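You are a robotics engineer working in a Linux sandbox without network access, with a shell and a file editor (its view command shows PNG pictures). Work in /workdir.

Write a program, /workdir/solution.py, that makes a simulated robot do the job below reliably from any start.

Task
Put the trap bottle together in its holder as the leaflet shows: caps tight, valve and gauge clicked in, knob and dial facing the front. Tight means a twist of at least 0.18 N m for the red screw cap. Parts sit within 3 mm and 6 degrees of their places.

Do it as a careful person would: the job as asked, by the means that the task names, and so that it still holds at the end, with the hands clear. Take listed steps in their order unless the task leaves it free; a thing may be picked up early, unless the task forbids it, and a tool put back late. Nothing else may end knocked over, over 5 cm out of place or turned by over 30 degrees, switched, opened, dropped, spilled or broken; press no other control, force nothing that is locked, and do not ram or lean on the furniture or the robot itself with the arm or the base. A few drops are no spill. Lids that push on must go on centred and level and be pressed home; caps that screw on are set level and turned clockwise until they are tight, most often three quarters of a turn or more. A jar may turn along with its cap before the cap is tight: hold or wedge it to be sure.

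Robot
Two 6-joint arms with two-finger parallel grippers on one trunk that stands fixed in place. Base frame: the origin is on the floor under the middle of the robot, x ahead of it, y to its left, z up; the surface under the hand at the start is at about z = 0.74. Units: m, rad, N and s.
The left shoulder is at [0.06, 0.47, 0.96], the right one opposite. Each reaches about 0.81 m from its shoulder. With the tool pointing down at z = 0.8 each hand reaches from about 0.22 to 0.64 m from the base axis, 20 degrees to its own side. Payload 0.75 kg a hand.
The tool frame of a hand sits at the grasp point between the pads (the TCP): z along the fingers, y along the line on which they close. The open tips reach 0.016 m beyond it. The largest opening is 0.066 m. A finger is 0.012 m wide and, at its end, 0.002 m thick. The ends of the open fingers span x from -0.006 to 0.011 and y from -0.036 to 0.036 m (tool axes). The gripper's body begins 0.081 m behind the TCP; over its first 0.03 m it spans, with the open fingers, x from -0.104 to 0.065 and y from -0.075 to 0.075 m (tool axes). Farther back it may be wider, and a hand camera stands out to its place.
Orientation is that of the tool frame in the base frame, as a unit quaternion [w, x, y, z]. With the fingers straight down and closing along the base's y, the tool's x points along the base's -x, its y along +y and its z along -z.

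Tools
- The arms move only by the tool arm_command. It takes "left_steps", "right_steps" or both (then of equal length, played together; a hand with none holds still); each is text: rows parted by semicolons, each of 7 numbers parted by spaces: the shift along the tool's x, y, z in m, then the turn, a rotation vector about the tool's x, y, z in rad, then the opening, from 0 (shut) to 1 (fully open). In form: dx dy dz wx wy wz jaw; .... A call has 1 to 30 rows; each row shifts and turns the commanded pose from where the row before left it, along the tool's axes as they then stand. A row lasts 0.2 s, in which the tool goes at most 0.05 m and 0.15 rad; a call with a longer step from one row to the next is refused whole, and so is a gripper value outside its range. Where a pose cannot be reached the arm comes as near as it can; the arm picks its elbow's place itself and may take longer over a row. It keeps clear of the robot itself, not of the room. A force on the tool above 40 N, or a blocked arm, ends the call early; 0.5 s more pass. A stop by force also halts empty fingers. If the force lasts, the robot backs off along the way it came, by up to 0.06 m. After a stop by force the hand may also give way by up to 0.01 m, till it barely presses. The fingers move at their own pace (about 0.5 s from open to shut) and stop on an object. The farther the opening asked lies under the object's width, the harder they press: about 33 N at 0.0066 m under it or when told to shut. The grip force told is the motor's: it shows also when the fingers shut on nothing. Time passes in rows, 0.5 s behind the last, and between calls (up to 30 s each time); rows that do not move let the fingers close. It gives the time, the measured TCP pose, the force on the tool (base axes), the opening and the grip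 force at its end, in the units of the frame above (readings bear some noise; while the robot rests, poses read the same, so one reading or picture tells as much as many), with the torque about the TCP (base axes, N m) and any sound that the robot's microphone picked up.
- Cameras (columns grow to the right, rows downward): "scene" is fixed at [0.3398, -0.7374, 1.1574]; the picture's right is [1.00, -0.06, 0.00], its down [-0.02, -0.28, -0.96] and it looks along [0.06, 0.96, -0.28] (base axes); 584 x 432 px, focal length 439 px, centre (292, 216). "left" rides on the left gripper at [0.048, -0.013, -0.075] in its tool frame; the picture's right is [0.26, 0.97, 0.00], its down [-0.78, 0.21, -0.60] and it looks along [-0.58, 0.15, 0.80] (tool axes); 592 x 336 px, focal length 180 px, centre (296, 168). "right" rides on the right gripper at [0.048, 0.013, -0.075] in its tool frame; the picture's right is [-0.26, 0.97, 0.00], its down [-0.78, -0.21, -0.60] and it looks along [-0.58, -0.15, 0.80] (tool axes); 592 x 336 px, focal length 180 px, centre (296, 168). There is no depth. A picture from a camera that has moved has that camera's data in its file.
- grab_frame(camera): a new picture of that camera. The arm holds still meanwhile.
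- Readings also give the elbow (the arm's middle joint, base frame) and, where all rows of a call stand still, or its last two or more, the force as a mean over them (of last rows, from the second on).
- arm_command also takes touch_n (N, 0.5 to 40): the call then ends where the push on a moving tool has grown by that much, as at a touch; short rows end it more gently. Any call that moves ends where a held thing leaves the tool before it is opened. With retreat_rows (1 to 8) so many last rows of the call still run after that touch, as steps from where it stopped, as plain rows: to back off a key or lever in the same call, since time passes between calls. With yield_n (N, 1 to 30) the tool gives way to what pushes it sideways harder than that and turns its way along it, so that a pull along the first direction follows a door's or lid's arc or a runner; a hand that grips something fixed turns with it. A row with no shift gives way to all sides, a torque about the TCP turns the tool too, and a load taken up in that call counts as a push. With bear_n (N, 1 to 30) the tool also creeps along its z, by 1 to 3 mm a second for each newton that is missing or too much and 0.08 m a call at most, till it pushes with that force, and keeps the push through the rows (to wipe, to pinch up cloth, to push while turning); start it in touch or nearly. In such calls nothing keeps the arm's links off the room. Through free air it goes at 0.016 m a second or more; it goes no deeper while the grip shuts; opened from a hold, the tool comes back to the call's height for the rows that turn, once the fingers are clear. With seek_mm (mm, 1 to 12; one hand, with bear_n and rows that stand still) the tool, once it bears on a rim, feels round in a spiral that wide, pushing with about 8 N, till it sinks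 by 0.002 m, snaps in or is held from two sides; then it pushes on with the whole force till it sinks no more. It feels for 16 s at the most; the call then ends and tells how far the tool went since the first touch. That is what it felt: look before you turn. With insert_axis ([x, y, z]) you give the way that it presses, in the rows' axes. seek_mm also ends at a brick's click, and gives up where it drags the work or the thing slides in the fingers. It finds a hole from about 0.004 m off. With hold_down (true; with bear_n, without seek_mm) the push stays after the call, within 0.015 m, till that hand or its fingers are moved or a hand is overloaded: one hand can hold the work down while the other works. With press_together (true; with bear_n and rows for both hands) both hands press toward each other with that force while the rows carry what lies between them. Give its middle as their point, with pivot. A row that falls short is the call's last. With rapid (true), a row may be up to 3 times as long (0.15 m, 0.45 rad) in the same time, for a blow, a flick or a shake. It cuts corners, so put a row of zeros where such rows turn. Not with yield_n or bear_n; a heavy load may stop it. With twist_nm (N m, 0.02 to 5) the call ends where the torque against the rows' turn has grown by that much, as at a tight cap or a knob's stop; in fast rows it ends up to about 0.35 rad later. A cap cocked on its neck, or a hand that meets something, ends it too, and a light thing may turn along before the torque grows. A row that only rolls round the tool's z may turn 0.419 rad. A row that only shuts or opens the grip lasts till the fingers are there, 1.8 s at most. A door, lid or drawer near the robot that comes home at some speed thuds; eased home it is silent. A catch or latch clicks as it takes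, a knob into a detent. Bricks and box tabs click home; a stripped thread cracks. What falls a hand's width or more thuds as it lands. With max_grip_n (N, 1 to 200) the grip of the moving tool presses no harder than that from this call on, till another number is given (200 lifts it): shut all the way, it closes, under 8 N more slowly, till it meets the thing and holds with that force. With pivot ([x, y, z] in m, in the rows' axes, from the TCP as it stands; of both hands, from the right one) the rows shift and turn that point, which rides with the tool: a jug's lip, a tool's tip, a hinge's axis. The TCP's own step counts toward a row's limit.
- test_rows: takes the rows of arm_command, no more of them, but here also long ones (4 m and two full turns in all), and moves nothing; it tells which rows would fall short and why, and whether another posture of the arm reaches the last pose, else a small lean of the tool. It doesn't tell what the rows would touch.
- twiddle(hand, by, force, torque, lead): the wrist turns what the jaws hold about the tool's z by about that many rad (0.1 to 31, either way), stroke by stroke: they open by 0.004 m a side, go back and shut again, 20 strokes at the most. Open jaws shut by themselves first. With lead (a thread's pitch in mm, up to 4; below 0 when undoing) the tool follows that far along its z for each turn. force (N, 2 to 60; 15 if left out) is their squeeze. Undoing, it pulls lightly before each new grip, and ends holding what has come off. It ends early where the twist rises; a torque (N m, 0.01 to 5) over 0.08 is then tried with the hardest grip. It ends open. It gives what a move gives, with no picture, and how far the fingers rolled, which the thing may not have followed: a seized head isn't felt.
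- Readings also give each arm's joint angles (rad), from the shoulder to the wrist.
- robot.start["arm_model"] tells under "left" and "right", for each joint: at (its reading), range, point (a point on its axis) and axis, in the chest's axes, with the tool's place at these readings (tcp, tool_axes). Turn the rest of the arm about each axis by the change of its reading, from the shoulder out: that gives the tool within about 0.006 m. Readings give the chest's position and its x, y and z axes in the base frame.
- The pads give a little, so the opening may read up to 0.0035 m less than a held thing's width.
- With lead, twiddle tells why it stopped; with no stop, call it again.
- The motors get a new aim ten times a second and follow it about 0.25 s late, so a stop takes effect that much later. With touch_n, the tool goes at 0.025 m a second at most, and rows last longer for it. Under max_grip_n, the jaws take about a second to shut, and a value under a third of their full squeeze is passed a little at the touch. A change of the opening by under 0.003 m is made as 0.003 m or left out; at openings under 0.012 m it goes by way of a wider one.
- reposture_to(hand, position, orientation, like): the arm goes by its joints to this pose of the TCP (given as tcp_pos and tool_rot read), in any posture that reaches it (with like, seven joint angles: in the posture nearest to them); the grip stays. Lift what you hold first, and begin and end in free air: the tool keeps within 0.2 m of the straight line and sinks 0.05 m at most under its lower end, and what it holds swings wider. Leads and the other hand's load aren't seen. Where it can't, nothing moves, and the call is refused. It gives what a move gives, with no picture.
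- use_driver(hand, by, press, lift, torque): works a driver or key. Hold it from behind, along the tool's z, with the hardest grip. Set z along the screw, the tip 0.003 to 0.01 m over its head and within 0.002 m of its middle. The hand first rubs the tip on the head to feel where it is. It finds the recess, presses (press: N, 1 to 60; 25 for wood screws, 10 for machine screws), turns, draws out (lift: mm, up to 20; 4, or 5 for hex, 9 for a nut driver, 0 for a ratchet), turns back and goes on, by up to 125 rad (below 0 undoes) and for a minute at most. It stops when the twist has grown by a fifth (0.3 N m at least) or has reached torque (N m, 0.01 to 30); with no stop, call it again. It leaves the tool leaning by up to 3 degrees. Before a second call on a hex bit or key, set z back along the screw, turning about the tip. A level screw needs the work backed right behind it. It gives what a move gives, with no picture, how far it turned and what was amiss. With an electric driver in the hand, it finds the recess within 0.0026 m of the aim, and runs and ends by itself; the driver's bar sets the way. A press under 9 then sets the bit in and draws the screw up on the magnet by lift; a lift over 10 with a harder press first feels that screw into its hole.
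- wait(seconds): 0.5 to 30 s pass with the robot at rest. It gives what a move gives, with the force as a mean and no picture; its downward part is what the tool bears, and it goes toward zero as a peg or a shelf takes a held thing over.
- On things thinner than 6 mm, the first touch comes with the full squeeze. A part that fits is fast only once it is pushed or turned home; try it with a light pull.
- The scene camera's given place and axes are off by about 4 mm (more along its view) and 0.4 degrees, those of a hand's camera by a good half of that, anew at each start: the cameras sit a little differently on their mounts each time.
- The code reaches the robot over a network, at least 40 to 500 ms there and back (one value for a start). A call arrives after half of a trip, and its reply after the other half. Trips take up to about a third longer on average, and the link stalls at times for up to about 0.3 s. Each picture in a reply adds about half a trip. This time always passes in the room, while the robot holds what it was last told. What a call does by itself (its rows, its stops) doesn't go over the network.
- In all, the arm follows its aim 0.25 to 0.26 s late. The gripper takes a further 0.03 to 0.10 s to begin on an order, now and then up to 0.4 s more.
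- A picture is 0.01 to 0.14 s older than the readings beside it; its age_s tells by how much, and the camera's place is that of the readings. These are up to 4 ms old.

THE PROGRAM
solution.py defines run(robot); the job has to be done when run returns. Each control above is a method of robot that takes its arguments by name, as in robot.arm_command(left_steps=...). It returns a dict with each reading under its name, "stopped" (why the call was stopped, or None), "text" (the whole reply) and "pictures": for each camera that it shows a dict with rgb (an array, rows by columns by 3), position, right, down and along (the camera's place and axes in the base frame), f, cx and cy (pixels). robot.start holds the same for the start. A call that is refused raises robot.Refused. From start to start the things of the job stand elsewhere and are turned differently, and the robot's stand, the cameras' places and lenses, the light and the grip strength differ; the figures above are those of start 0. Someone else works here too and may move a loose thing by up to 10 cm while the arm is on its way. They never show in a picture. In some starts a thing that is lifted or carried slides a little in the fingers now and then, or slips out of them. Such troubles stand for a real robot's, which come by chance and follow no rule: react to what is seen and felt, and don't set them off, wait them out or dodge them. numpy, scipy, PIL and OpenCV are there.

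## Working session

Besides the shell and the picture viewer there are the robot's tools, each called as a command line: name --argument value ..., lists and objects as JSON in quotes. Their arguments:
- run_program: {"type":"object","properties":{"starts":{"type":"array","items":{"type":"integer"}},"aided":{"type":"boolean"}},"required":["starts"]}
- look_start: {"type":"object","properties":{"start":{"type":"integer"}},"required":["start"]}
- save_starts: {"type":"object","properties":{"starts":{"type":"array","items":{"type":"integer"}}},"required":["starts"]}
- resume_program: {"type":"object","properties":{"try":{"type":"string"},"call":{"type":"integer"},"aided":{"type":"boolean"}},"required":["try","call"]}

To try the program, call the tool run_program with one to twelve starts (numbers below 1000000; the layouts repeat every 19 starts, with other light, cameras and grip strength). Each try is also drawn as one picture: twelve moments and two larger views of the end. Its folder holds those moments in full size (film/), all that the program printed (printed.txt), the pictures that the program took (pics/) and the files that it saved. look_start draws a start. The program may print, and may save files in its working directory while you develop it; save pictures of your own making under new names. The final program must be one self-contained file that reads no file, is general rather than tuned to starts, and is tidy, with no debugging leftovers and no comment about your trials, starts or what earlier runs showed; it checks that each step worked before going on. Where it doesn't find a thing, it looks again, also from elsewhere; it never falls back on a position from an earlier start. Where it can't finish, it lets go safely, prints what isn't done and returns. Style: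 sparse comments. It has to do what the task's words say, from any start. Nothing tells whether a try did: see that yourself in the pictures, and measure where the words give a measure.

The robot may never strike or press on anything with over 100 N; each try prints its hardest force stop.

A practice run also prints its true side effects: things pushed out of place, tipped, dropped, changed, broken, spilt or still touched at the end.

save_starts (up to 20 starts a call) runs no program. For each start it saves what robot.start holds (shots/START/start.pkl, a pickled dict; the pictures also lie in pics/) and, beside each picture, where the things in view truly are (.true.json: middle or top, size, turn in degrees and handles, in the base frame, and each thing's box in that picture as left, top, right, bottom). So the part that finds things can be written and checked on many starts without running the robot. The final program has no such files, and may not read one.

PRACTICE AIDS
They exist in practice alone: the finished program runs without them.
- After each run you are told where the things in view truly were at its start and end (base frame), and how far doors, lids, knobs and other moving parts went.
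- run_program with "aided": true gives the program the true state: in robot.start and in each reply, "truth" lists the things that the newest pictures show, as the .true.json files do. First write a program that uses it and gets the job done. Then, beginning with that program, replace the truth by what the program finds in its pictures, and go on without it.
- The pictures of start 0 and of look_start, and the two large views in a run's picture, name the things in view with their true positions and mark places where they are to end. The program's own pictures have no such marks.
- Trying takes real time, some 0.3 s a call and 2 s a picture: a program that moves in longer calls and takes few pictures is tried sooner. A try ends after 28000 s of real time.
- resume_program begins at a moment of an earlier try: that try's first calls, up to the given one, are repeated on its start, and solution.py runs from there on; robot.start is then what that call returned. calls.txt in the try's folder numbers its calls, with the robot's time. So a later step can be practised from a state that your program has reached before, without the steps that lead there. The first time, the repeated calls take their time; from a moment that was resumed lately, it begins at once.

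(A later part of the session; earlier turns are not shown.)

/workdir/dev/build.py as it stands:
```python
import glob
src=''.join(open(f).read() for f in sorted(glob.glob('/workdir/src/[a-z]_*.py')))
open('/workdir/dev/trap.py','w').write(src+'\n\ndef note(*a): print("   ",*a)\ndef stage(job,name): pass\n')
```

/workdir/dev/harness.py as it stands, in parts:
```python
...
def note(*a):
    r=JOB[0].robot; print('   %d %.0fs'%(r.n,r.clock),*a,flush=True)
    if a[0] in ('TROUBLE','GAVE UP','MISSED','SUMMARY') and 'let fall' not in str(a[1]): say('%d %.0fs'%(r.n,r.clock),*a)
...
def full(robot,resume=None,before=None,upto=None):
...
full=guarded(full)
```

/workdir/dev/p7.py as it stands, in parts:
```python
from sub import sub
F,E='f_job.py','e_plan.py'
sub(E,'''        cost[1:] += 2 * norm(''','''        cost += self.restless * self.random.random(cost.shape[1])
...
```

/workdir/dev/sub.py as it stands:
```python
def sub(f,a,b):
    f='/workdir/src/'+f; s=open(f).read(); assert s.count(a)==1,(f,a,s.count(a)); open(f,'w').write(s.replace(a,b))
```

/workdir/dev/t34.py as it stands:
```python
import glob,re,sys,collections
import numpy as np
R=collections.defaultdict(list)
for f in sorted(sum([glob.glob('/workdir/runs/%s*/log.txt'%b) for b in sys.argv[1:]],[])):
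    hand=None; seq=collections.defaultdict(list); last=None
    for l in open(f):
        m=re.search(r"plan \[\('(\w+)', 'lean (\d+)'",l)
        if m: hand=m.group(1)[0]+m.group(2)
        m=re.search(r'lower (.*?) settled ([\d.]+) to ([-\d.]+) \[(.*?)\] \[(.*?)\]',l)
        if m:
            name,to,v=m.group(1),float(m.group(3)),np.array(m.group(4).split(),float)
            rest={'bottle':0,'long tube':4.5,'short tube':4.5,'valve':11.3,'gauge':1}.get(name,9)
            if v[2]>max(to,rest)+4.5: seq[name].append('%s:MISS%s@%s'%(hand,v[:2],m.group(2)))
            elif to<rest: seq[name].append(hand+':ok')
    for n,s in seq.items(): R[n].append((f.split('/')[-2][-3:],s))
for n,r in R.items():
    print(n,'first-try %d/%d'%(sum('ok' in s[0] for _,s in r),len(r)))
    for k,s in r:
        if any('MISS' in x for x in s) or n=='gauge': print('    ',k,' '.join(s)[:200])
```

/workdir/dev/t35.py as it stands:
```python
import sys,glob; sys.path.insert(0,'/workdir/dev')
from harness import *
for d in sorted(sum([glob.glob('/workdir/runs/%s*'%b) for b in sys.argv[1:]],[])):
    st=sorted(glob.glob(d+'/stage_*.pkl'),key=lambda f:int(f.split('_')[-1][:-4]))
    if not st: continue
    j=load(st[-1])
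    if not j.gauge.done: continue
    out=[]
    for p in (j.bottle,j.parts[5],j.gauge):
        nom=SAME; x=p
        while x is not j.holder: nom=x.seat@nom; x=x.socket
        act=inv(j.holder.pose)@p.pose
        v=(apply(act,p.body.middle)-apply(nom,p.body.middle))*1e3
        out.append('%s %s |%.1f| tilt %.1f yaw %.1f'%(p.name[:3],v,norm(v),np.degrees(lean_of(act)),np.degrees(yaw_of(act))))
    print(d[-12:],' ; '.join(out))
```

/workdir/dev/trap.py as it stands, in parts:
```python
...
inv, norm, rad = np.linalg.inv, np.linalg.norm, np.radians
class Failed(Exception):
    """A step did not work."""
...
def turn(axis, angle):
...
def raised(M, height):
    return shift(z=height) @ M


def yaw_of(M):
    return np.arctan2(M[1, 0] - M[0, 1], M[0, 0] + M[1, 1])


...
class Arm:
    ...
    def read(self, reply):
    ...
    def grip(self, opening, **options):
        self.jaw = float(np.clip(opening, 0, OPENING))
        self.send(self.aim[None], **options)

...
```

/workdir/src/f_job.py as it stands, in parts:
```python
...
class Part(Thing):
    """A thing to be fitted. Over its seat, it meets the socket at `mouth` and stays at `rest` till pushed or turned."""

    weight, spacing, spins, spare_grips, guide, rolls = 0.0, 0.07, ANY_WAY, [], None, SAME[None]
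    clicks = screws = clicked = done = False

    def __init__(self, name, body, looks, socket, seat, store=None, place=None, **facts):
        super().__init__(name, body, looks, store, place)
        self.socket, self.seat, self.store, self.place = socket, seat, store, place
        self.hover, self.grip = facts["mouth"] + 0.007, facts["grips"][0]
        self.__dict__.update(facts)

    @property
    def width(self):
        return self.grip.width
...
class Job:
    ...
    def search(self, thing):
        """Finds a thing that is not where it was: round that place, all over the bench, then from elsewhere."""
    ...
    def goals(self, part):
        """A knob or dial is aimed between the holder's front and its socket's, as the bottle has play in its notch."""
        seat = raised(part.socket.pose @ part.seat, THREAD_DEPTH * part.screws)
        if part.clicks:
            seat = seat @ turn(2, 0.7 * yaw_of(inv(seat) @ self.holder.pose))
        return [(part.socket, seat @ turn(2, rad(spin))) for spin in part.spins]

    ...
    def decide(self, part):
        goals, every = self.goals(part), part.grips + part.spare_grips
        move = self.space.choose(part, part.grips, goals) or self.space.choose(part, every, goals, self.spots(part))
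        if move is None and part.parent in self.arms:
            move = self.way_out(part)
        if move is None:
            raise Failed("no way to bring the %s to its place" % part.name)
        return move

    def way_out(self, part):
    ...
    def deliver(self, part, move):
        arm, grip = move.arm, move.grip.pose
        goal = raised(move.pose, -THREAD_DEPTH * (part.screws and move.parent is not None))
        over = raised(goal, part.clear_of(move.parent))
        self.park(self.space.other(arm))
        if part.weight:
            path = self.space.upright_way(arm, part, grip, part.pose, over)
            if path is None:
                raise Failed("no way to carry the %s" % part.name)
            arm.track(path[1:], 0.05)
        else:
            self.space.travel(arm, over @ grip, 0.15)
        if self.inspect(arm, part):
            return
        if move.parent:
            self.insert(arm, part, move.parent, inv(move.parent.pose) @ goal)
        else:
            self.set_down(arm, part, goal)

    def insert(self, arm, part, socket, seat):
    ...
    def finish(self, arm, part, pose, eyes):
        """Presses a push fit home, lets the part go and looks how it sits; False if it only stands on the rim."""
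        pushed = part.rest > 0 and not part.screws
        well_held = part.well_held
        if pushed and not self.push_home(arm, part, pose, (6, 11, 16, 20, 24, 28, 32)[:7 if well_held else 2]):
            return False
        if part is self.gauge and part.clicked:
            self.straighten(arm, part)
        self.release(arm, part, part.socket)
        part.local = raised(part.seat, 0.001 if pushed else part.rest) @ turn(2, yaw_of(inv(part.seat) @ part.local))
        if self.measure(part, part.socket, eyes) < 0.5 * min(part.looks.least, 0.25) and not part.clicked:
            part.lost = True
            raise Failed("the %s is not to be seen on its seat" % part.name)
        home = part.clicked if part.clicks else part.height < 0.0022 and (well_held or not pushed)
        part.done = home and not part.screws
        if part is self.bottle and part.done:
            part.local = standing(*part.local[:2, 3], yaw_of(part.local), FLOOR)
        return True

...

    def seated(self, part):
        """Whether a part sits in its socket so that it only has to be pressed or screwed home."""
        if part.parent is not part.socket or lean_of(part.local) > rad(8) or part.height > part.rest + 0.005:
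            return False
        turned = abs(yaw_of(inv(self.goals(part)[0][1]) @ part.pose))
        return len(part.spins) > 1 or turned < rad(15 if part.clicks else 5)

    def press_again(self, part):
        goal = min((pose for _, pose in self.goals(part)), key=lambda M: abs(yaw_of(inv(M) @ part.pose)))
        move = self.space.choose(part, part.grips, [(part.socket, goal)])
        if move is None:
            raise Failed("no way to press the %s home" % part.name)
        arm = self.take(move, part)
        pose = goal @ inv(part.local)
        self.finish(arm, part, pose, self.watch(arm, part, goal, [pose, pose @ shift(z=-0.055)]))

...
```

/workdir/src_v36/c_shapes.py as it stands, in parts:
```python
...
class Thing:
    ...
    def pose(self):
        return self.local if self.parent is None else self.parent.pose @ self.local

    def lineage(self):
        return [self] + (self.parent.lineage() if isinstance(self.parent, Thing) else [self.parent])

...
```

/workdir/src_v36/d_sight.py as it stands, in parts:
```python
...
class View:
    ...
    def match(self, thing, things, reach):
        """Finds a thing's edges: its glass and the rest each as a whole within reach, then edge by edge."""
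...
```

```bash
cd /workdir; for s in 154 156; do grep "DONE\|GAVE\|TROUB" runs/042_start$s/log.txt | tail -2; grep truth runs/042_start$s/log.txt | tail -1; done; python dev/t35.py 042; python dev/t34.py 042; grep -h "straighten" runs/042*/log.txt | awk '{$1="";$2="";print}' | paste - - | cut -c1-150
```

```text
   462 730s DONE valve
   507 782s DONE gauge
         truth gauge: d[ 4.8  6.3 -0.2] yaw -89/-89 tilt 0.4/0 | valve: d[ 3.7  6.5 -0.3] yaw -86/-86 tilt 0.5/0
   438 773s DONE valve
   498 850s DONE gauge
         truth gauge: d[ 3.4 -1.4  0.2] yaw -90/-91 tilt 1.1/0 | valve: d[ 3.2 -0.8 -0.1] yaw -92/-93 tilt 0.8/0
042_start149 bot [ 0.1  0.2 -0. ] |0.2| tilt 0.0 yaw -3.0 ; val [0.1 1.1 1.1] |1.6| tilt 0.8 yaw -1.0 ; gau [0.4 1.7 1.5] |2.3| tilt 0.6 yaw -0.3
042_start150 bot [ 0.3 -0.6 -0. ] |0.6| tilt 0.0 yaw -3.8 ; val [0.6 1.2 1.3] |1.8| tilt 0.2 yaw -1.5 ; gau [1.2 1.7 1.3] |2.5| tilt 0.4 yaw 0.3
042_start151 bot [-0.8 -0.6  0. ] |0.9| tilt 0.0 yaw -2.1 ; val [-0.7  0.1  1.8] |1.9| tilt 0.3 yaw -1.5 ; gau [-0.8 -0.   1.8] |1.9| tilt 0.5 yaw 2.1
042_start152 bot [ 0.8  0.4 -0. ] |0.9| tilt 0.0 yaw -2.8 ; val [0.9 0.9 1.2] |1.8| tilt 0.4 yaw -1.2 ; gau [0.9 1.3 1.1] |2.0| tilt 0.3 yaw 3.6
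042_start153 bot [-1.3 -1.2 -0. ] |1.7| tilt 0.0 yaw -3.7 ; val [-1.7  0.9  1.3] |2.3| tilt 1.0 yaw -0.5 ; gau [-1.3  1.4  1.3] |2.3| tilt 1.8 yaw 0.8
042_start154 bot [ 1.9  0.6 -0. ] |2.0| tilt 0.0 yaw -2.7 ; val [1.7 1.6 1.3] |2.7| tilt 0.3 yaw 3.3 ; gau [1.1 0.9 1.1] |1.8| tilt 0.5 yaw 0.6
042_start155 bot [0.  0.7 0. ] |0.7| tilt 0.0 yaw -2.6 ; val [0.1 1.1 0.7] |1.3| tilt 0.6 yaw -0.7 ; gau [-0.3  0.9  0.7] |1.2| tilt 0.5 yaw -1.5
042_start156 bot [ 1. -1. -0.] |1.4| tilt 0.0 yaw -4.6 ; val [1.  0.3 1.4] |1.8| tilt 0.7 yaw -2.6 ; gau [1.2 0.9 1.3] |2.0| tilt 1.0 yaw 0.2
042_start157 bot [-1.1  0.3 -0. ] |1.1| tilt 0.0 yaw -2.3 ; val [-1.1  1.2  0.8] |1.8| tilt 0.2 yaw -1.2 ; gau [-1.5  1.4  0.8] |2.2| tilt 0.1 yaw -1.5
042_start158 bot [ 1.  -0.7  0. ] |1.2| tilt 0.0 yaw -1.1 ; val [ 1.  -0.8  0.8] |1.5| tilt 0.3 yaw -0.6 ; gau [ 0.6 -0.4  0.4] |0.9| tilt 0.8 yaw 0.8
042_start159 bot [ 1.8 -1.9 -0. ] |2.6| tilt 0.0 yaw -2.5 ; val [ 2.3 -0.9  1.7] |2.9| tilt 0.8 yaw -2.0 ; gau [ 2.7 -0.9  1.7] |3.3| tilt 0.8 yaw -0.3
042_start160 bot [ 0.3 -0.1  0. ] |0.3| tilt 0.0 yaw -1.1 ; val [ 0.7 -0.3  0.7] |1.1| tilt 0.2 yaw -2.1 ; gau [ 1.3 -0.5  0.6] |1.5| tilt 1.4 yaw -1.2
bottle first-try 9/12
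     149 r41:MISS[3.2 3. ]@0.5 r41:ok
     153 r48:MISS[2.3 2.5]@2.7 r48:ok
     158 r48:MISS[0.9 3. ]@0.5 r48:ok
long tube first-try 11/12
     159 l35:MISS[ 2.  -3.4]@2.1 l35:ok
short tube first-try 12/12
left cap first-try 12/12
right cap first-try 11/12
     155 l30:MISS[ 4.1 -3.6]@1.7 l30:ok
valve first-try 10/12
     156 l35:MISS[ 1. -3.]@1.2 l35:MISS[2.2 0.6]@0.3 l35:ok
     159 l35:MISS[ 0.5 -3.6]@1.3 l35:ok
gauge first-try 5/12
     149 r50:ok
     150 l40:MISS[-0.2 -0.9]@2.2 l40:ok
     151 l50:MISS[ 1.  -2.1]@1.7 l50:ok
     152 l40:MISS[ 3.1 -1.9]@1.5 l40:ok
     153 l50:MISS[ 1.  -0.8]@0.5 l50:ok
     154 r60:ok
     155 r50:MISS[2.2 1.7]@0.3 r50:MISS[0. 0.]@1.6 r50:MISS[-1.6  0.2]@0.6 r50:MISS[ 1.3 -0.1]@0.8 r50:MISS[ 0.4 -1.3]@0.4 r50:ok
     156 l40:MISS[ 0.  -1.1]@0.4 l40:MISS[1.4 0.9]@0.5 l40:ok
     157 r50:ok
     158 l40:ok
     159 l50:ok
     160 r50:MISS[0.3 0.1]@0.4 r50:ok
  straighten [ 0.5 -1.4 0.9] [-1.8 -0.8 -1.1]	  straightened [0.7 0.1 0.9] [-5.2 -3.4 -2.2]
  straighten [ 0.7 -1.7 1. ] [-0.8 1.1 3.2]	  straightened [-0.3 -0.5 1.1] [ 5.4 -4.9 -0.5]
  straighten [ 1.6 -0.4 1. ] [-1. 0.9 2.7]	  straightened [ 0.6 -0.7 0.7] [ 5.8 -4.1 -0.6]
  straighten [ 1.6 -2.1 1. ] [-0.1 0.4 4.5]	  straightened [ 0.4 -0.4 0.9] [ 6.4 -4.8 -1.7]
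  straighten [ 3. -4.1 0.9] [-2.6 2.8 2. ]	  straightened [ 0.1 -0.9 0.8] [ 4.9 -4.9 0.7]
  straighten [-1.6 0.2 0.9] [-3. -1.6 2.1]	  straightened [-1.4 1.4 1.1] [-6.1 -2.1 -0.8]
  straighten [0.9 0.8 0.9] [2.4 1.4 4.3]	  straightened [-0.5 0.8 1.4] [-1.4 1.5 -0.7]
  straighten [ 0.1 -2.2 1. ] [0. 2.4 5. ]	  straightened [-1. -1.7 0.9] [-4.5 -1.4 -1.1]
  straighten [0.8 0.3 1. ] [-2.9 -2. 1.6]	  straightened [0.8 0.3 1. ] [-2.9 -2. 1.6]
  straighten [1.3 0.9 0.9] [ 2.8 -0.3 5.3]	  straightened [ 0.6 -0.3 1.2] [-3.9 1.5 -2.5]
  straighten [3.1 0.9 1. ] [-0.9 0.6 2.8]	  straightened [1.4 1. 1.5] [ 6.5 -4.2 -0.4]
  straighten [ 1.1 -0. 1. ] [0.6 0.4 4. ]	  straightened [0.6 0.6 1.2] [ 6.6 7.4 -1.9]
```

View /workdir/runs/042_start154/film.png

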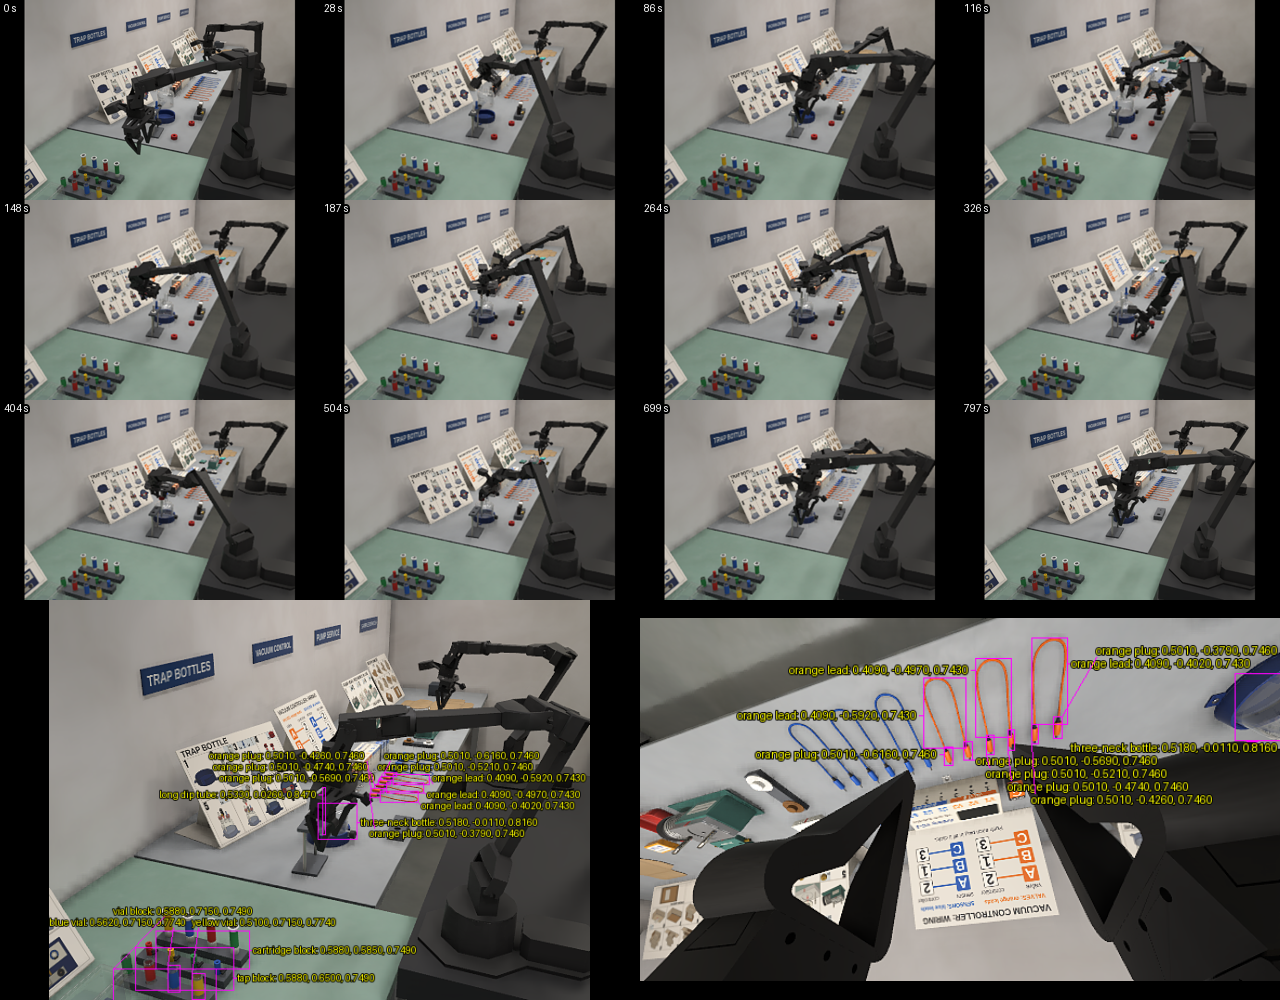

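```bash
cd /workdir; for s in 154 152; do echo == $s; awk '/DONE right cap/{f=1} f' runs/042_start$s/log.txt | grep -v "plan\|confirm\|== stage" | sed 's/\[\[.*\]\] change/change/' | cut -c1-175; done
```

```text
== 154
   417 681s DONE right cap
         truth valve: d[3.8 3.4 0.7] yaw -88/-87 tilt 0.3/0
         truth valve: d[4.6 4.4 0.8] yaw -90/-87 tilt 0.5/0
   430 695s inspect valve like 0.48 gap 23.0 [0. 0. 0.]
         truth valve: d[ 4.7  2.4 -2. ] yaw -90/-86 tilt 0.7/2
   432 699s inspect valve like 0.46 gap 23.0 [0. 0. 0.]
         truth valve: d[ 4.4  5.3 -1.6] yaw -91/-88 tilt 1.1/2
   436 706s hunt valve [0.35, 0.47, 0.47, 0.35, 0.47, 0.35, 0.34, 0.35, 0.33, 0.47, 0.3] [  0.8  -2.2   2.1   3.4 -25.8  42. ]
   436 706s locate valve like 0.47 change [  2.3  -0.7   2.6   1.5 -25.8  42.8] off [  2.2   0.1  28.1  -1.5 -27.8  79.6]
         truth valve: d[3.7 6.2 0.8] yaw -88/-87 tilt 1.7/2 | bottle: d[ 3.8  6.  -0. ] yaw -93/-93 tilt 0.1/0
   441 709s locate valve like 0.41 change [ -0.3  -0.2  -2.6   2.1   6.5 -53.7] off [ -1.3   0.   25.2  -3.6  14.9 -18.5]
         truth valve: d[ 3.5  6.8 -1.2] yaw -93/-90 tilt 0.8/0 | bottle: d[3.8 5.9 1.1] yaw -92/-93 tilt 0.1/0
   446 714s locate valve like 0.46 change [-0.9  0.5  2.1  2.1  1.  -5.3] off [-1.9  1.8 25.4 -0.4  0.8 30.9]
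         truth valve: d[3.5 6.4 0.3] yaw -90/-87 tilt 0.1/0 | bottle: d[3.1 5.6 0.4] yaw -92/-93 tilt 0.1/0
   453 721s lower valve settled 0.4 to 9.3 [ 0.8  1.4 13.8] [0.4 0.  3.2]
   454 722s press 6 sunk 2.8 [-0.2  1.4 11. ] [-1.6 -1.5  5.1]
   455 723s press 11 sunk 7.3 [-0.6  0.7  6.6] [ 4.5  2.  13.3]
   456 725s press 16 sunk 7.7 [-0.7  0.7  6.2] [-2.8 -1.3 18.3]
      [457 726s]  heard: snap
   457 726s press 20 sunk 12.0 [-0.7  0.2  1.8] [ 4.   2.6 20.6]
   462 730s locate valve like 0.53 change [-0.2 -0.2 -0.2 -4.  -1.3 58.7] off [-0.2 -0.2  0.8 -4.  -1.4 92.4]
         truth valve: d[ 3.4  6.2 -0.7] yaw -87/-86 tilt 0.3/0 | bottle: d[ 3.6  5.  -0. ] yaw -92/-93 tilt 0.1/0
   462 730s DONE valve
         truth gauge: d[5.4 4.2 0.3] yaw -85/-87 tilt 0.4/0
         truth gauge: d[6.  3.8 0.4] yaw -85/-87 tilt 0.5/0
   475 748s inspect gauge like 0.28 gap 21.1 [0. 0. 0.]
         truth gauge: d[ 5.8  1.9 -0.5] yaw -84/-86 tilt 0.4/0
   477 751s inspect gauge like 0.31 gap 21.1 [0. 0. 0.]
         truth gauge: d[ 4.6  4.4 -1.2] yaw -88/-89 tilt 1.5/2
   483 759s locate gauge like 0.29 change [ -0.5  -1.3   1.5  13.8 -11.2  -5.3] off [ -0.1   0.4  16.4  15.8 -14.8 -34.6]
         truth gauge: d[ 3.5  6.6 -0.1] yaw -87/-90 tilt 0.7/1 | valve: d[ 3.4  6.3 -1. ] yaw -85/-86 tilt 0.6/0
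   491 767s lower gauge settled 0.4 to 5.0 [-0.4  1.2  8.1] [2.  1.5 0.8]
   492 768s lower gauge settled 0.4 to -1.0 [-0.2  1.   3.3] [-1.5 -0.5  3.1]
   493 769s press 6 sunk 0.1 [-0.4  0.9  3.2] [-0.3  0.1  7.3]
   494 771s press 11 sunk 0.0 [-0.5  0.7  3.3] [-0.3  0.  13.5]
   495 772s press 16 sunk 0.2 [-0.6  0.4  3.1] [ 3.4  1.7 17.7]
      [496 773s]  heard: snap
   496 773s press 20 sunk 0.9 [-0.6  0.7  2.4] [ 4.4  3.2 19.6]
   497 774s straighten [-1.6  0.2  0.9] [-3.  -1.6  2.1]
   502 778s straightened [-1.4  1.4  1.1] [-6.1 -2.1 -0.8]
   507 782s locate gauge like 0.32 change [ -0.6  -0.4  -1.2  -7.4  10.  -15.3] off [ -0.6  -0.4  -0.2  -7.2  10.1 -47.2]
         truth gauge: d[ 4.8  6.3 -0.2] yaw -89/-89 tilt 0.4/0 | valve: d[ 3.7  6.5 -0.3] yaw -86/-86 tilt 0.5/0
   507 782s DONE gauge
== 152
   389 804s DONE right cap
         truth valve: d[-1.9  1.2  0.6] yaw -95/-97 tilt 0.6/0
         truth valve: d[-2.2  1.   0.7] yaw -95/-97 tilt 0.0/0
   400 822s inspect valve like 0.53 gap 22.3 [0. 0. 0.]
         truth valve: d[-2.8  1.7  0.6] yaw -95/-97 tilt 0.2/0
   402 826s inspect valve like 0.49 gap 22.3 [0. 0. 0.]
         truth valve: d[-2.   2.6 -0. ] yaw -90/-92 tilt 0.6/1
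   408 836s locate valve like 0.46 change [ 0.7 -0.9  1.5 -1.5 -8.7 -3.9] off [ 2.8 -0.3 25.3 -2.3 -9.7 40.8]
         truth valve: d[-1.7  2.  -0.1] yaw -91/-93 tilt 0.7/1 | bottle: d[-2.7  3.3  0.1] yaw -93/-94 tilt 0.1/0
   413 842s locate valve like 0.48 change [ 0.2 -0.   0.  -1.4 -3.5  1.3] off [ 0.6  0.  24.9 -3.8  0.  54.4]
         truth valve: d[-1.5  2.3  0.3] yaw -91/-92 tilt 0.3/0 | bottle: d[-2.4  3.3 -0. ] yaw -94/-94 tilt 0.1/0
   423 856s lower valve settled 1.5 to 9.3 [ 1.8 -1.2 12.5] [0.4 1.9 7. ]
   424 858s press 6 sunk 2.6 [ 1.2 -1.  10. ] [ 1.9 -1.4  6. ]
   425 860s press 11 sunk 6.6 [ 1.1 -0.6  5.9] [ 1.7 -0.2 11.3]
   426 861s press 16 sunk 7.6 [ 1.  -0.4  4.9] [ 2.4 -1.2 16.9]
      [427 863s]  heard: snap
   427 863s press 20 sunk 11.9 [ 0.6 -0.4  0.7] [ 3.9 -1.8 19.4]
   432 868s locate valve like 0.49 change [  0.4   0.3   0.2  -8.   10.8 -33.1] off [ 0.4  0.3  1.2 -8.3 10.6 13.4]
         truth valve: d[-2.4  2.1 -0.4] yaw -92/-92 tilt 0.7/1 | bottle: d[-2.3  1.9 -0. ] yaw -93/-94 tilt 0.1/0
   432 868s DONE valve
         truth gauge: d[-1.   2.2  0.1] yaw -97/-97 tilt 0.3/0
         truth gauge: d[-0.8  2.1  0.1] yaw -96/-97 tilt 0.1/0
   443 890s inspect gauge like 0.31 gap 21.1 [0. 0. 0.]
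         truth gauge: d[-1.8  1.2  0.4] yaw -96/-96 tilt 0.9/1
   445 894s inspect gauge like 0.35 gap 21.1 [0. 0. 0.]
         truth gauge: d[-2.   2.2 -0.4] yaw -90/-90 tilt 1.0/1
   452 906s locate gauge like 0.34 change [  0.5  -0.4   0.1  -0.3  15.8 -45.6] off [ -0.6   0.2  20.4  -2.   24.8 -17.6]
         truth gauge: d[-2.   2.4  0.5] yaw -93/-90 tilt 1.6/1 | valve: d[-2.5  2.1 -0.4] yaw -92/-92 tilt 0.8/1
   462 920s lower gauge settled 1.5 to 5.0 [ 3.1 -1.9  9.8] [0.7 1.9 8.4]
   468 925s locate gauge like 0.36 change [  0.8  -0.3   0.5   7.3  11.9 -24.4] off [ 2.1  0.1 20.8  8.9 17.3  3.3]
         truth gauge: d[-2.5  2.4 -0.3] yaw -90/-88 tilt 0.7/1 | valve: d[-2.1  2.7 -0.5] yaw -90/-92 tilt 1.2/1
   478 939s lower gauge settled 0.7 to 5.0 [-0.1  0.1  5.2] [ 1.  -0.3  1.2]
   479 940s lower gauge settled 0.7 to -1.0 [ 0.5 -0.1  1.2] [1.2 0.1 4.8]
   480 942s press 6 sunk 0.4 [0.5 0.2 0.8] [-0.3  0.5  8.3]
   481 944s press 11 sunk 0.3 [0.8 0.4 0.9] [-1.7  2.  14.2]
      [482 945s]  heard: snap
   482 945s press 16 sunk 1.3 [ 1.1  0.4 -0.1] [-1.6  1.5 18. ]
   483 947s straighten [ 1.6 -2.1  1. ] [-0.1  0.4  4.5]
   484 948s straightened [ 0.4 -0.4  0.9] [ 6.4 -4.8 -1.7]
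   489 953s locate gauge like 0.31 change [ 0.2  0.  -1.1  5.5 -4.5 45.9] off [ 0.2  0.  -0.1  5.6 -4.4 82.9]
         truth gauge: d[-1.8  2.   0.3] yaw -86/-86 tilt 0.4/0 | valve: d[-2.1  2.5 -0. ] yaw -91/-92 tilt 0.5/0
   489 953s DONE gauge
```

```bash
cd /workdir; cat > dev/t38.py <<'E'
import glob,re,sys,collections
import numpy as np
R=collections.defaultdict(list)
for f in sorted(sum([glob.glob('/workdir/runs/%s*/log.txt'%b) for b in sys.argv[1:]],[])):
    L=open(f).read().split('\n')
    for name in ('valve','gauge'):
        seq=[]
        for a,b in zip(L,L[1:]):
            m=re.match(r'\s+truth %s: d\[.*?\] yaw (-?\d+)/(-?\d+)'%name,b)
            k=re.search(r'(confirm|inspect|locate) %s'%name,a)
            if m and k: seq.append((k.group(1)[0],int(m.group(1))-int(m.group(2)),int(m.group(2))))
        if len(seq)<4 or seq[-1][0]!='l' or seq[-2][0]!='l': continue
        last=lambda c:[s for s in seq if s[0]==c][-1][1]
        i=max(k for k,s in enumerate(seq) if s[0]=='i')
        R[name].append((last('c'),last('i'),seq[i+1][1],seq[-2][1],seq[-1][1],seq[-1][2]-seq[-2][2],seq[-1][2]+90))
for n,r in R.items():
    r=np.array(r); r=r[np.abs(r).max(1)<15]
    print(n,len(r),'confirm, inspect, first locate, last locate, released | true turn in push, final')
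    print(' mean',r.mean(0).round(1)); print(' sd  ',r.std(0).round(1)); print(' max ',np.abs(r).max(0))
E
python dev/t38.py 032 036 042; sed -n '/^def fit/,/^def /p' src/d_sight.py
```

```text
valve 35 confirm, inspect, first locate, last locate, released | true turn in push, final
 mean [ 0.9  1.1  0.7  0.4  0.8  0.3 -0.9]
 sd   [1.3 2.1 1.  1.  1.  1.2 1.3]
 max  [3 7 2 3 2 4 4]
gauge 33 confirm, inspect, first locate, last locate, released | true turn in push, final
 mean [ 0.2  0.1  0.1 -0.1  0.1  0.2 -0.2]
 sd   [2.3 1.2 1.4 1.4 1.  1.3 1.7]
 max  [5 3 3 3 2 3 4]
def fit(views, things, loose, reaches, calibrate=(), match=View.match, others=None):
    """Moves the loose things, and the errors of the arms to calibrate, till the models lie on the pictures' edges."""
    sigmas = {**loose, **{a: ARM_SIGMA for a in calibrate}, **{v: VIEW_SIGMA for v in views}}
    ends = np.cumsum([len(s) for s in sigmas.values()])
    slots = {key: slice(end - len(s), end) for (key, s), end in zip(sigmas.items(), ends)}
    scales = [(axes_of(key) if key in loose else np.eye(len(s))) / s[:, None] for key, s in sigmas.items()]
    prior = block_diag(*[S.T @ S for S in scales])
    first = {t: t.local for t in loose}
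    for reach in reaches:
        blocks = []
        for view in views:
            base = np.zeros((6, len(prior)))
            base[:, slots[view]] = -adjoint(view.camera)
            if view.arm in calibrate:
                back = inv(view.mounted())
                base[:, slots[view.arm]] = -1e6 * np.transpose(
                    [untwist(view.mounted(view.arm.errors + d) @ back) for d in np.eye(18) * 1e-6])
            for thing in things:
                points, normals, offset, weight = match(view, thing, others or things, reach)
                if weight.sum() > 1:
                    B = base.copy()
                    for t in set(thing.lineage()) & set(loose):
                        B[:, slots[t]] = adjoint(view.pose(t))
                    p = (points - view.eye) @ view.camera[:3, :3]
                    g = np.c_[normals, -(normals * p[:, :2]).sum(1) / p[:, 2]] * view.f / p[:, 2:]
                    g = g @ view.camera[:3, :3].T
                    blocks.append((np.c_[g, np.cross(points, g)], B, offset, weight))
        now = np.concatenate([untwist(inv(first[t]) @ t.local) for t in loose] + [a.errors for a in calibrate]
                             + [untwist(v.slip) for v in views])
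        step = np.zeros(len(prior))
        noise = 0.5 + 0.1 * reach
        for scale in np.geomspace(2 * reach + 1, noise, 7):
            H, pull = prior, -prior @ now
            for G, B, offset, weight in blocks:
                w = weight / (1 + ((G @ (B @ step) - offset) / scale) ** 2) ** 2 / (2 * noise) ** 2
                H, pull = H + B.T @ (G.T * w @ G) @ B, pull + B.T @ (G.T @ (w * offset))
            step = np.linalg.solve(H, pull)
        for t in loose:
            t.local = t.local @ twist(step[slots[t]])
        for arm in calibrate:
            arm.errors = arm.errors + step[slots[arm]]
        for view in views:
            view.slip = view.slip @ twist(step[slots[view]])
            view.update()
    spread = np.sqrt(np.diag(inv(H)))
    return {key: spread[slot] for key, slot in slots.items()}


def agreement(views, thing, things):
```

```bash
cd /workdir; grep -n "def lineage" -A6 src/c_shapes.py; python - <<'E'
import sys; sys.path.insert(0,'dev')
from sub import sub
sub('f_job.py','''        """A knob or dial is aimed between the holder's front and its socket's, as the bottle has play in its notch."""''','''        """A knob or dial is aimed midway between the fronts of the parts under it: the bottle has play in its notch."""''')
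sub('f_job.py','''            seat = seat @ turn(2, 0.7 * yaw_of(inv(seat) @ self.holder.pose))
''','''            fronts = [yaw_of(inv(seat) @ thing.pose) for thing in part.socket.lineage()[:-1]]
            seat = seat @ turn(2, (min(fronts) + max(fronts)) / 2)
''')
sub('f_job.py','''        part.done = home and not part.screws
''','''        if home and part.clicks and part.corrections and self.turned(part) > rad(3):
            part.corrections, home = part.corrections - 1, False
        part.done = home and not part.screws
''')
sub('f_job.py','''        turned = abs(yaw_of(inv(self.goals(part)[0][1]) @ part.pose))
        return len(part.spins) > 1 or turned < rad(15 if part.clicks else 5)
''','''        return part.clicked or len(part.spins) > 1 or self.turned(part) < rad(15 if part.clicks else 5)
''')
sub('f_job.py','''    def seated(self, part):''','''    def turned(self, part):
        return abs(yaw_of(inv(self.goals(part)[0][1]) @ part.pose))

    def seated(self, part):''')
sub('f_job.py','''    clicks = screws = clicked = done = False
''','''    clicks = screws = clicked = done = False
    corrections = 2
''')
E
python dev/build.py
cat > solution.py <<'E'
import sys; sys.path.insert(0,'/workdir/dev')
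from harness import *
import harness
def run(robot):
    st=harness.start
    def start2(robot,resume=None):
        job=st(robot,resume); job.parts[5].done=False; return job
    harness.start=start2
    ph=Job.push_home
    def push_home(s,arm,part,pose,forces):
        a=yaw_of(arm.pose@inv(pose)); r=ph(s,arm,part,pose,forces)
        note('hand yaw error %.1f -> %.1f'%(np.degrees(a),np.degrees(yaw_of(arm.pose@inv(pose)))),arm.torque*100); return r
    Job.push_home=push_home
    full(robot,'/workdir/runs/042_start154/stage_462.pkl')
E
```

```text
226:    def lineage(self):
227-        return [self] + (self.parent.lineage() if isinstance(self.parent, Thing) else [self.parent])
228-
229-    def attach(self, parent):
230-        self.local = self.pose if parent is None else inv(parent.pose) @ self.pose
231-        self.parent = parent
```

resume_program --try "042_start154" --call 462 --aided true

```text
start 154: the program ran to its end; ended at 833 s after 87 calls; force stops 0; side effects: none; picture: runs/043_start154/film.png
truly, at the start (base frame, m): three-neck bottle middle [0.599, -0.196, 0.81], turned 170.0 degrees; long dip tube middle [0.516, 0.19, 0.833], turned -85.0 degrees; short outlet tube middle [0.521, 0.139, 0.876], turned -85.0 degrees; red screw cap middle [0.404, 0.186, 0.749], turned -126.0 degrees; red screw cap middle [0.36, 0.005, 0.749], turned -18.0 degrees; vent valve middle [0.337, -0.096, 0.782], turned -87.0 degrees; vacuum gauge middle [0.348, -0.161, 0.789], turned -87.0 degrees; yellow vial middle [0.51, 0.715, 0.774], turned -90.0 degrees; fitting block middle [0.347, -0.131, 0.753], turned -87.0 degrees; blue vial middle [0.562, 0.715, 0.774], turned -90.0 degrees; vial block middle [0.588, 0.715, 0.749], turned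 -90.0 degrees; tap block middle [0.588, 0.65, 0.749], turned -90.0 degrees; red vial middle [0.614, 0.715, 0.774], turned -90.0 degrees; cartridge block middle [0.588, 0.585, 0.749], turned -90.0 degrees; valve part block middle [0.498, 0.9, 0.749], turned -90.0 degrees; green vial middle [0.666, 0.715, 0.774], turned -90.0 degrees
truly, at the end (base frame, m): three-neck bottle middle [0.518, -0.01, 0.816], turned -94.0 degrees; long dip tube middle [0.534, 0.026, 0.847], turned -48.0 degrees; orange lead middle [0.409, -0.592, 0.743]; orange lead middle [0.409, -0.497, 0.743]; orange lead middle [0.409, -0.402, 0.743]; orange plug middle [0.501, -0.569, 0.746], turned 90.0 degrees; orange plug middle [0.501, -0.521, 0.746], turned 90.0 degrees; orange plug middle [0.501, -0.616, 0.746], turned 90.0 degrees; orange plug middle [0.501, -0.474, 0.746], turned 90.0 degrees; yellow vial middle [0.51, 0.715, 0.774], turned -90.0 degrees; orange plug middle [0.501, -0.426, 0.746], turned 90.0 degrees; orange plug middle [0.501, -0.379, 0.746], turned 90.0 degrees; cartridge block middle [0.588, 0.585, 0.749], turned -90.0 degrees; blue vial middle [0.562, 0.715, 0.774], turned -90.0 degrees; tap block middle [0.588, 0.65, 0.749], turned -90.0 degrees; vial block middle [0.588, 0.715, 0.749], turned -90.0 degrees
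done valve 19
done gauge 59
```

```bash
cd /workdir; cat runs/043_start154/log.txt | grep -v "== stage" | sed 's/\[\[.*\]\] change/change/' | cut -c1-175 | head -50
```

```text
   462 0s plan [('right', 'lean 45', 'bottle', 'tilt 0')]
   466 737s locate valve like 0.48 change [ -0.2  -0.3  -0.  -18.5   8.4  -4.8] off [ -0.4  -0.5   0.8 -22.8   6.1  87.6]
         truth valve: d[ 2.8  5.6 -1.2] yaw -87/-86 tilt 1.3/0
   468 739s locate valve like 0.48 change [ 0.1 -0.4  0.1 -0.6 -6.4  3.6] off [ -0.3  -0.9   0.9 -23.1  -0.3  91.3]
         truth valve: d[ 3.7  6.3 -0.6] yaw -87/-86 tilt 1.3/0
   476 752s press 6 sunk -0.2 [0.7 0.1 1.2] [3.4 3.4 9.3]
   476 752s hand yaw error 3.6 -> 0.3 [11.  7. 18.]
   481 756s locate valve like 0.50 change [-0.4 -0.3 -0.1 -1.   3.2 22.7] off [-0.3 -0.3  0.9 -1.   3.2 55.4]
         truth valve: d[ 3.   5.9 -0.7] yaw -89/-89 tilt 0.1/0 | bottle: d[ 3.1  5.2 -0. ] yaw -93/-94 tilt 0.1/0
   481 756s DONE valve
   481 756s plan [('right', 'lean 60', 'valve', 'tilt 0')]
   485 766s confirm gauge like 0.42 own 0.27 moved [1.  0.7 0.2 1.6 3.9 9.5]
         truth gauge: d[5.4 4.  0.3] yaw -85/-87 tilt 0.3/0
   487 767s confirm gauge like 0.43 own 0.33 moved [-0.1  0.   0.1 -9.9  7.3 -6.5]
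         truth gauge: d[5.4 3.7 0.4] yaw -85/-87 tilt 0.5/0
   493 774s hunt gauge [0.26, 0.37, 0.22, 0.22, 0.25, 0.22, 0.22, 0.1, 0.25, 0.15, 0.13] [ -0.6  -4.7   0.8   0.4  -1.7 -26.6]
   493 774s inspect gauge like 0.37 gap 21.1 [-3.1 -0.6  3.7]
         truth gauge: d[5.6 6.6 0.3] yaw -87/-87 tilt 0.6/1
   494 774s inspect gauge like 0.37 gap 21.1 [0. 0. 0.]
         truth gauge: d[6.6 6.6 0.3] yaw -87/-87 tilt 0.6/1
   494 774s plan [('right', 'lean 60', 'valve', 'tilt 0')]
   496 777s inspect gauge like 0.38 gap 21.1 [0. 0. 0.]
         truth gauge: d[ 4.8  9.4 -0.1] yaw -90/-90 tilt 1.5/2
   502 785s locate gauge like 0.33 change [ 0.4  3.2  0.9 10.9  2.5 -8.6] off [ -0.6   5.8  17.6  12.    2.9 -34.8]
         truth gauge: d[5.3 7.  0.1] yaw -91/-91 tilt 0.8/1 | valve: d[ 3.5  6.3 -0.9] yaw -89/-89 tilt 0.1/0
   505 787s locate gauge like 0.34 change [-0.3  0.2 -0.7  3.4 -3.  -5.2] off [ -0.4   1.7  17.6   1.7  -7.9 -34.8]
         truth gauge: d[4.9 7.  0.5] yaw -91/-91 tilt 0.2/0 | valve: d[ 3.3  6.5 -0.6] yaw -89/-89 tilt 0.2/0
   515 796s lower gauge settled 0.6 to 5.0 [-0.2  0.6 10. ] [-2.9 -0.7  3.2]
   519 798s locate gauge like 0.32 change [-0.7  0.1  0.7  8.7 -8.1 -5.4] off [ -1.2   2.   16.6  14.5  -7.9 -31. ]
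         truth gauge: d[4.9 6.6 0.1] yaw -90/-90 tilt 0.8/0 | valve: d[ 4.   7.1 -1. ] yaw -88/-89 tilt 0.7/0
   529 807s lower gauge settled 1.0 to 5.0 [0.4 0.2 7.9] [0.7 0.3 0.6]
   530 808s lower gauge settled 1.0 to -1.0 [0.7 0.5 3.5] [-0.1  0.2  2.4]
   531 810s press 6 sunk 0.2 [0.5 0.5 3.3] [2.1 1.8 8.1]
   532 811s press 11 sunk 0.2 [0.3 0.3 3.3] [-0.2  0.2 13.1]
   533 812s press 16 sunk 0.2 [0.2 0.1 3.2] [-1.  -1.3 16.5]
      [534 813s]  heard: snap
   534 813s press 20 sunk 1.1 [-0.   0.4  2.3] [ 2.3  1.4 20.8]
   534 813s hand yaw error -0.1 -> -0.4 [ 1. 11. 10.]
   535 814s straighten [-0.3  0.2  1. ] [2.2 1.2 1.6]
   535 814s straightened [-0.3  0.2  1. ] [2.2 1.2 1.6]
   540 818s locate gauge like 0.31 change [-0.3  0.3 -0.9  5.6  1.9 39.7] off [-0.3  0.3  0.1  5.6  1.8  8.6]
         truth gauge: d[4.2 6.8 0. ] yaw -89/-90 tilt 0.3/0 | valve: d[ 3.7  7.  -0.5] yaw -90/-89 tilt 0.2/0
   540 818s DONE gauge
```

```bash
cd /workdir; python - <<'E'
import sys; sys.path.insert(0,'dev')
from sub import sub
sub('f_job.py','''        if home and part.clicks and part.corrections and self.turned(part) > rad(3):
            part.corrections, home = part.corrections - 1, False
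''','''        if part.clicks and home and part.corrections and self.seated(part) and self.turned(part) > rad(3.2):
            part.corrections, home = part.corrections - 1, False
''')
sub('f_job.py','''        if move is None:
            raise Failed("no way to press the %s home" % part.name)
''','''        if move is None:
            part.done = part.clicked
            raise Failed("no way to press the %s home" % part.name)
''')
sub('f_job.py','''        arm, grip = move.arm, move.grip.pose
        goal = raised(move.pose''','''        arm, grip, part.clicked = move.arm, move.grip.pose, False
        goal = raised(move.pose''')
sub('f_job.py','''        """A knob or dial is aimed midway between the fronts of the parts under it: the bottle has play in its notch."""''','''        """The bottle has play in its notch, so a knob or dial is aimed midway between the fronts of what bears it."""''')
sub('f_job.py','''    def press_again(self, part):
''','''    def press_again(self, part):
        """Takes a part on its seat anew, turns it to the front and presses it home."""
''')
E
python dev/build.py; sed -n '/def insert/,/def stroke_plan/p' src/f_job.py; grep -n "clicked" src/*.py | wc -l
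```

```text
    def insert(self, arm, part, socket, seat):
        def tool(height, nudge=SAME):
            aside = SAME
            if part.guide:
                head = apply(part.guide.pose, 0.04 * UP) - apply(socket.pose @ part.guide.seat, 0.04 * UP)
                aside = shift(*head[:2] * ramp(height, rest + 0.005, part.mouth))
            return raised(aside @ socket.pose @ seat @ nudge, height) @ inv(part.local)

        def miss():
            return apply(tool(0), part.tip) - apply(arm.pose, part.tip)

        rest = part.rest if socket is part.socket else 0
        eyes = self.watch(arm, part, socket.pose @ seat, [tool(part.hover), tool(0), tool(0) @ shift(z=-0.055)])
        levels = [h for h in (part.mouth - 0.012, rest + 0.004) if rest + 0.003 < h < part.mouth - 0.005]
        drift = np.zeros(2)
        for x, y, yaw in NUDGES:
            nudge = shift(*[x, y] - drift) @ turn(2, yaw if part.weight else 0)
            for _ in range(3):
                arm.line(tool(part.hover), 0.05)
                arm.settle(tool(part.hover), 0.0012, part.tip, tries=3)
                before = miss()
                self.measure(part, socket, eyes)
                if norm(miss() - before) < 0.002:
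                    break
            arm.line(tool(part.mouth + 0.003, nudge), 0.03)
            off = arm.settle(tool(part.mouth + 0.003, nudge), 0.0005, part.tip, 3)  # dev value
            for level in levels + [rest - 0.002]:
                arm.line(tool(level, nudge), 0.03, free=False)
                lag = -miss()[2] - max(level, rest)
                if part.weight and lag > 0.0025:
                    arm.line(tool(level - min(lag, 0.006), nudge), 0.03, free=False)
                note("lower", part.name, "settled %.1f" % (off * 1e3), "to %.1f" % (level * 1e3), -miss() * 1e3, arm.force)
                if -miss()[2] > max(level, rest) + 0.0045:
                    landed = apply(inv(socket.pose @ seat), apply(arm.pose, part.tip))[:2]
                    drift = np.clip((drift + landed - nudge[:2, 3]) / 2, -0.0012, 0.0012) * (not part.weight)
                    break
                if level == rest + 0.004 < part.mouth - 0.011:
                    off = arm.settle(tool(level), 0.0008, part.origin, 4, 3)  # dev value
            else:
                if socket is part.store:
                    self.release(arm, part, socket)
                    part.local = part.place = seat
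                    return self.measure(part, socket, eyes)
                if self.finish(arm, part, tool(0), eyes):
                    return
        raise Failed("the %s does not go in" % part.name)

    def finish(self, arm, part, pose, eyes):
        """Presses a push fit home, lets the part go and looks how it sits; False if it only stands on the rim."""
        pushed = part.rest > 0 and not part.screws
        well_held = part.well_held
        if pushed and not self.push_home(arm, part, pose, (6, 11, 16, 20, 24, 28, 32)[:7 if well_held else 2]):
            return False
        if part is self.gauge and part.clicked:
            self.straighten(arm, part)
        self.release(arm, part, part.socket)
        part.local = raised(part.seat, 0.001 if pushed else part.rest) @ turn(2, yaw_of(inv(part.seat) @ part.local))
        if self.measure(part, part.socket, eyes) < 0.5 * min(part.looks.least, 0.25) and not part.clicked:
            part.lost = True
            raise Failed("the %s is not to be seen on its seat" % part.name)
        home = part.clicked if part.clicks else part.height < 0.0022 and (well_held or not pushed)
        if part.clicks and home and part.corrections and self.seated(part) and self.turned(part) > rad(3.2):
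            part.corrections, home = part.corrections - 1, False
        part.done = home and not part.screws
        if part is self.bottle and part.done:
            part.local = standing(*part.local[:2, 3], yaw_of(part.local), FLOOR)
        return True

    def push_home(self, arm, part, pose, forces):
        start = apply(arm.pose, part.origin)
        for force in forces:
            arm.press(pose, force, part.origin)
            sunk, height = (start - apply(arm.pose, part.origin))[2], apply(arm.pose - pose, part.origin)[2]
            part.clicked |= "snap" in arm.reply["text"]
            note("press", force, "sunk %.1f" % (sunk * 1e3), (apply(arm.pose, part.origin) - apply(pose, part.origin)) * 1e3, arm.force)
            if height < -0.008 or (part.clicked if part.clicks else sunk > 0.0035 and force > 12):
                break
            if force > 6 and height > part.mouth - 0.004:
                return False
        return True

    def straighten(self, arm, gauge):
        """Leads the gauge over the middle: the valve has play in its neck, and the bottle in its holder."""
        arm.press(arm.pose, 2, gauge.origin)
        x, y = (self.holder.pose + self.bottle.pose)[:2, 3] / 2
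        goal = standing(x, y, yaw_of(gauge.pose), gauge.pose[2, 3] - 0.001) @ inv(gauge.local)
        note("straighten", (arm.pose - goal)[:3, 3] * 1e3, arm.force)
        arm.settle(goal, 0.001, slack_z=4, tries=5)
        note("straightened", (arm.pose - goal)[:3, 3] * 1e3, arm.force)

    def turned(self, part):
        return abs(yaw_of(inv(self.goals(part)[0][1]) @ part.pose))

    def seated(self, part):
        """Whether a part sits in its socket so that it only has to be pressed or screwed home."""
        if part.parent is not part.socket or lean_of(part.local) > rad(8) or part.height > part.rest + 0.005:
            return False
        return part.clicked or len(part.spins) > 1 or self.turned(part) < rad(15 if part.clicks else 5)

    def press_again(self, part):
        """Takes a part on its seat anew, turns it to the front and presses it home."""
        goal = min((pose for _, pose in self.goals(part)), key=lambda M: abs(yaw_of(inv(M) @ part.pose)))
        move = self.space.choose(part, part.grips, [(part.socket, goal)])
        if move is None:
            part.done = part.clicked
            raise Failed("no way to press the %s home" % part.name)
        arm = self.take(move, part)
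        pose = goal @ inv(part.local)
        self.finish(arm, part, pose, self.watch(arm, part, goal, [pose, pose @ shift(z=-0.055)]))

    def stroke_plan(self, cap):
9
```

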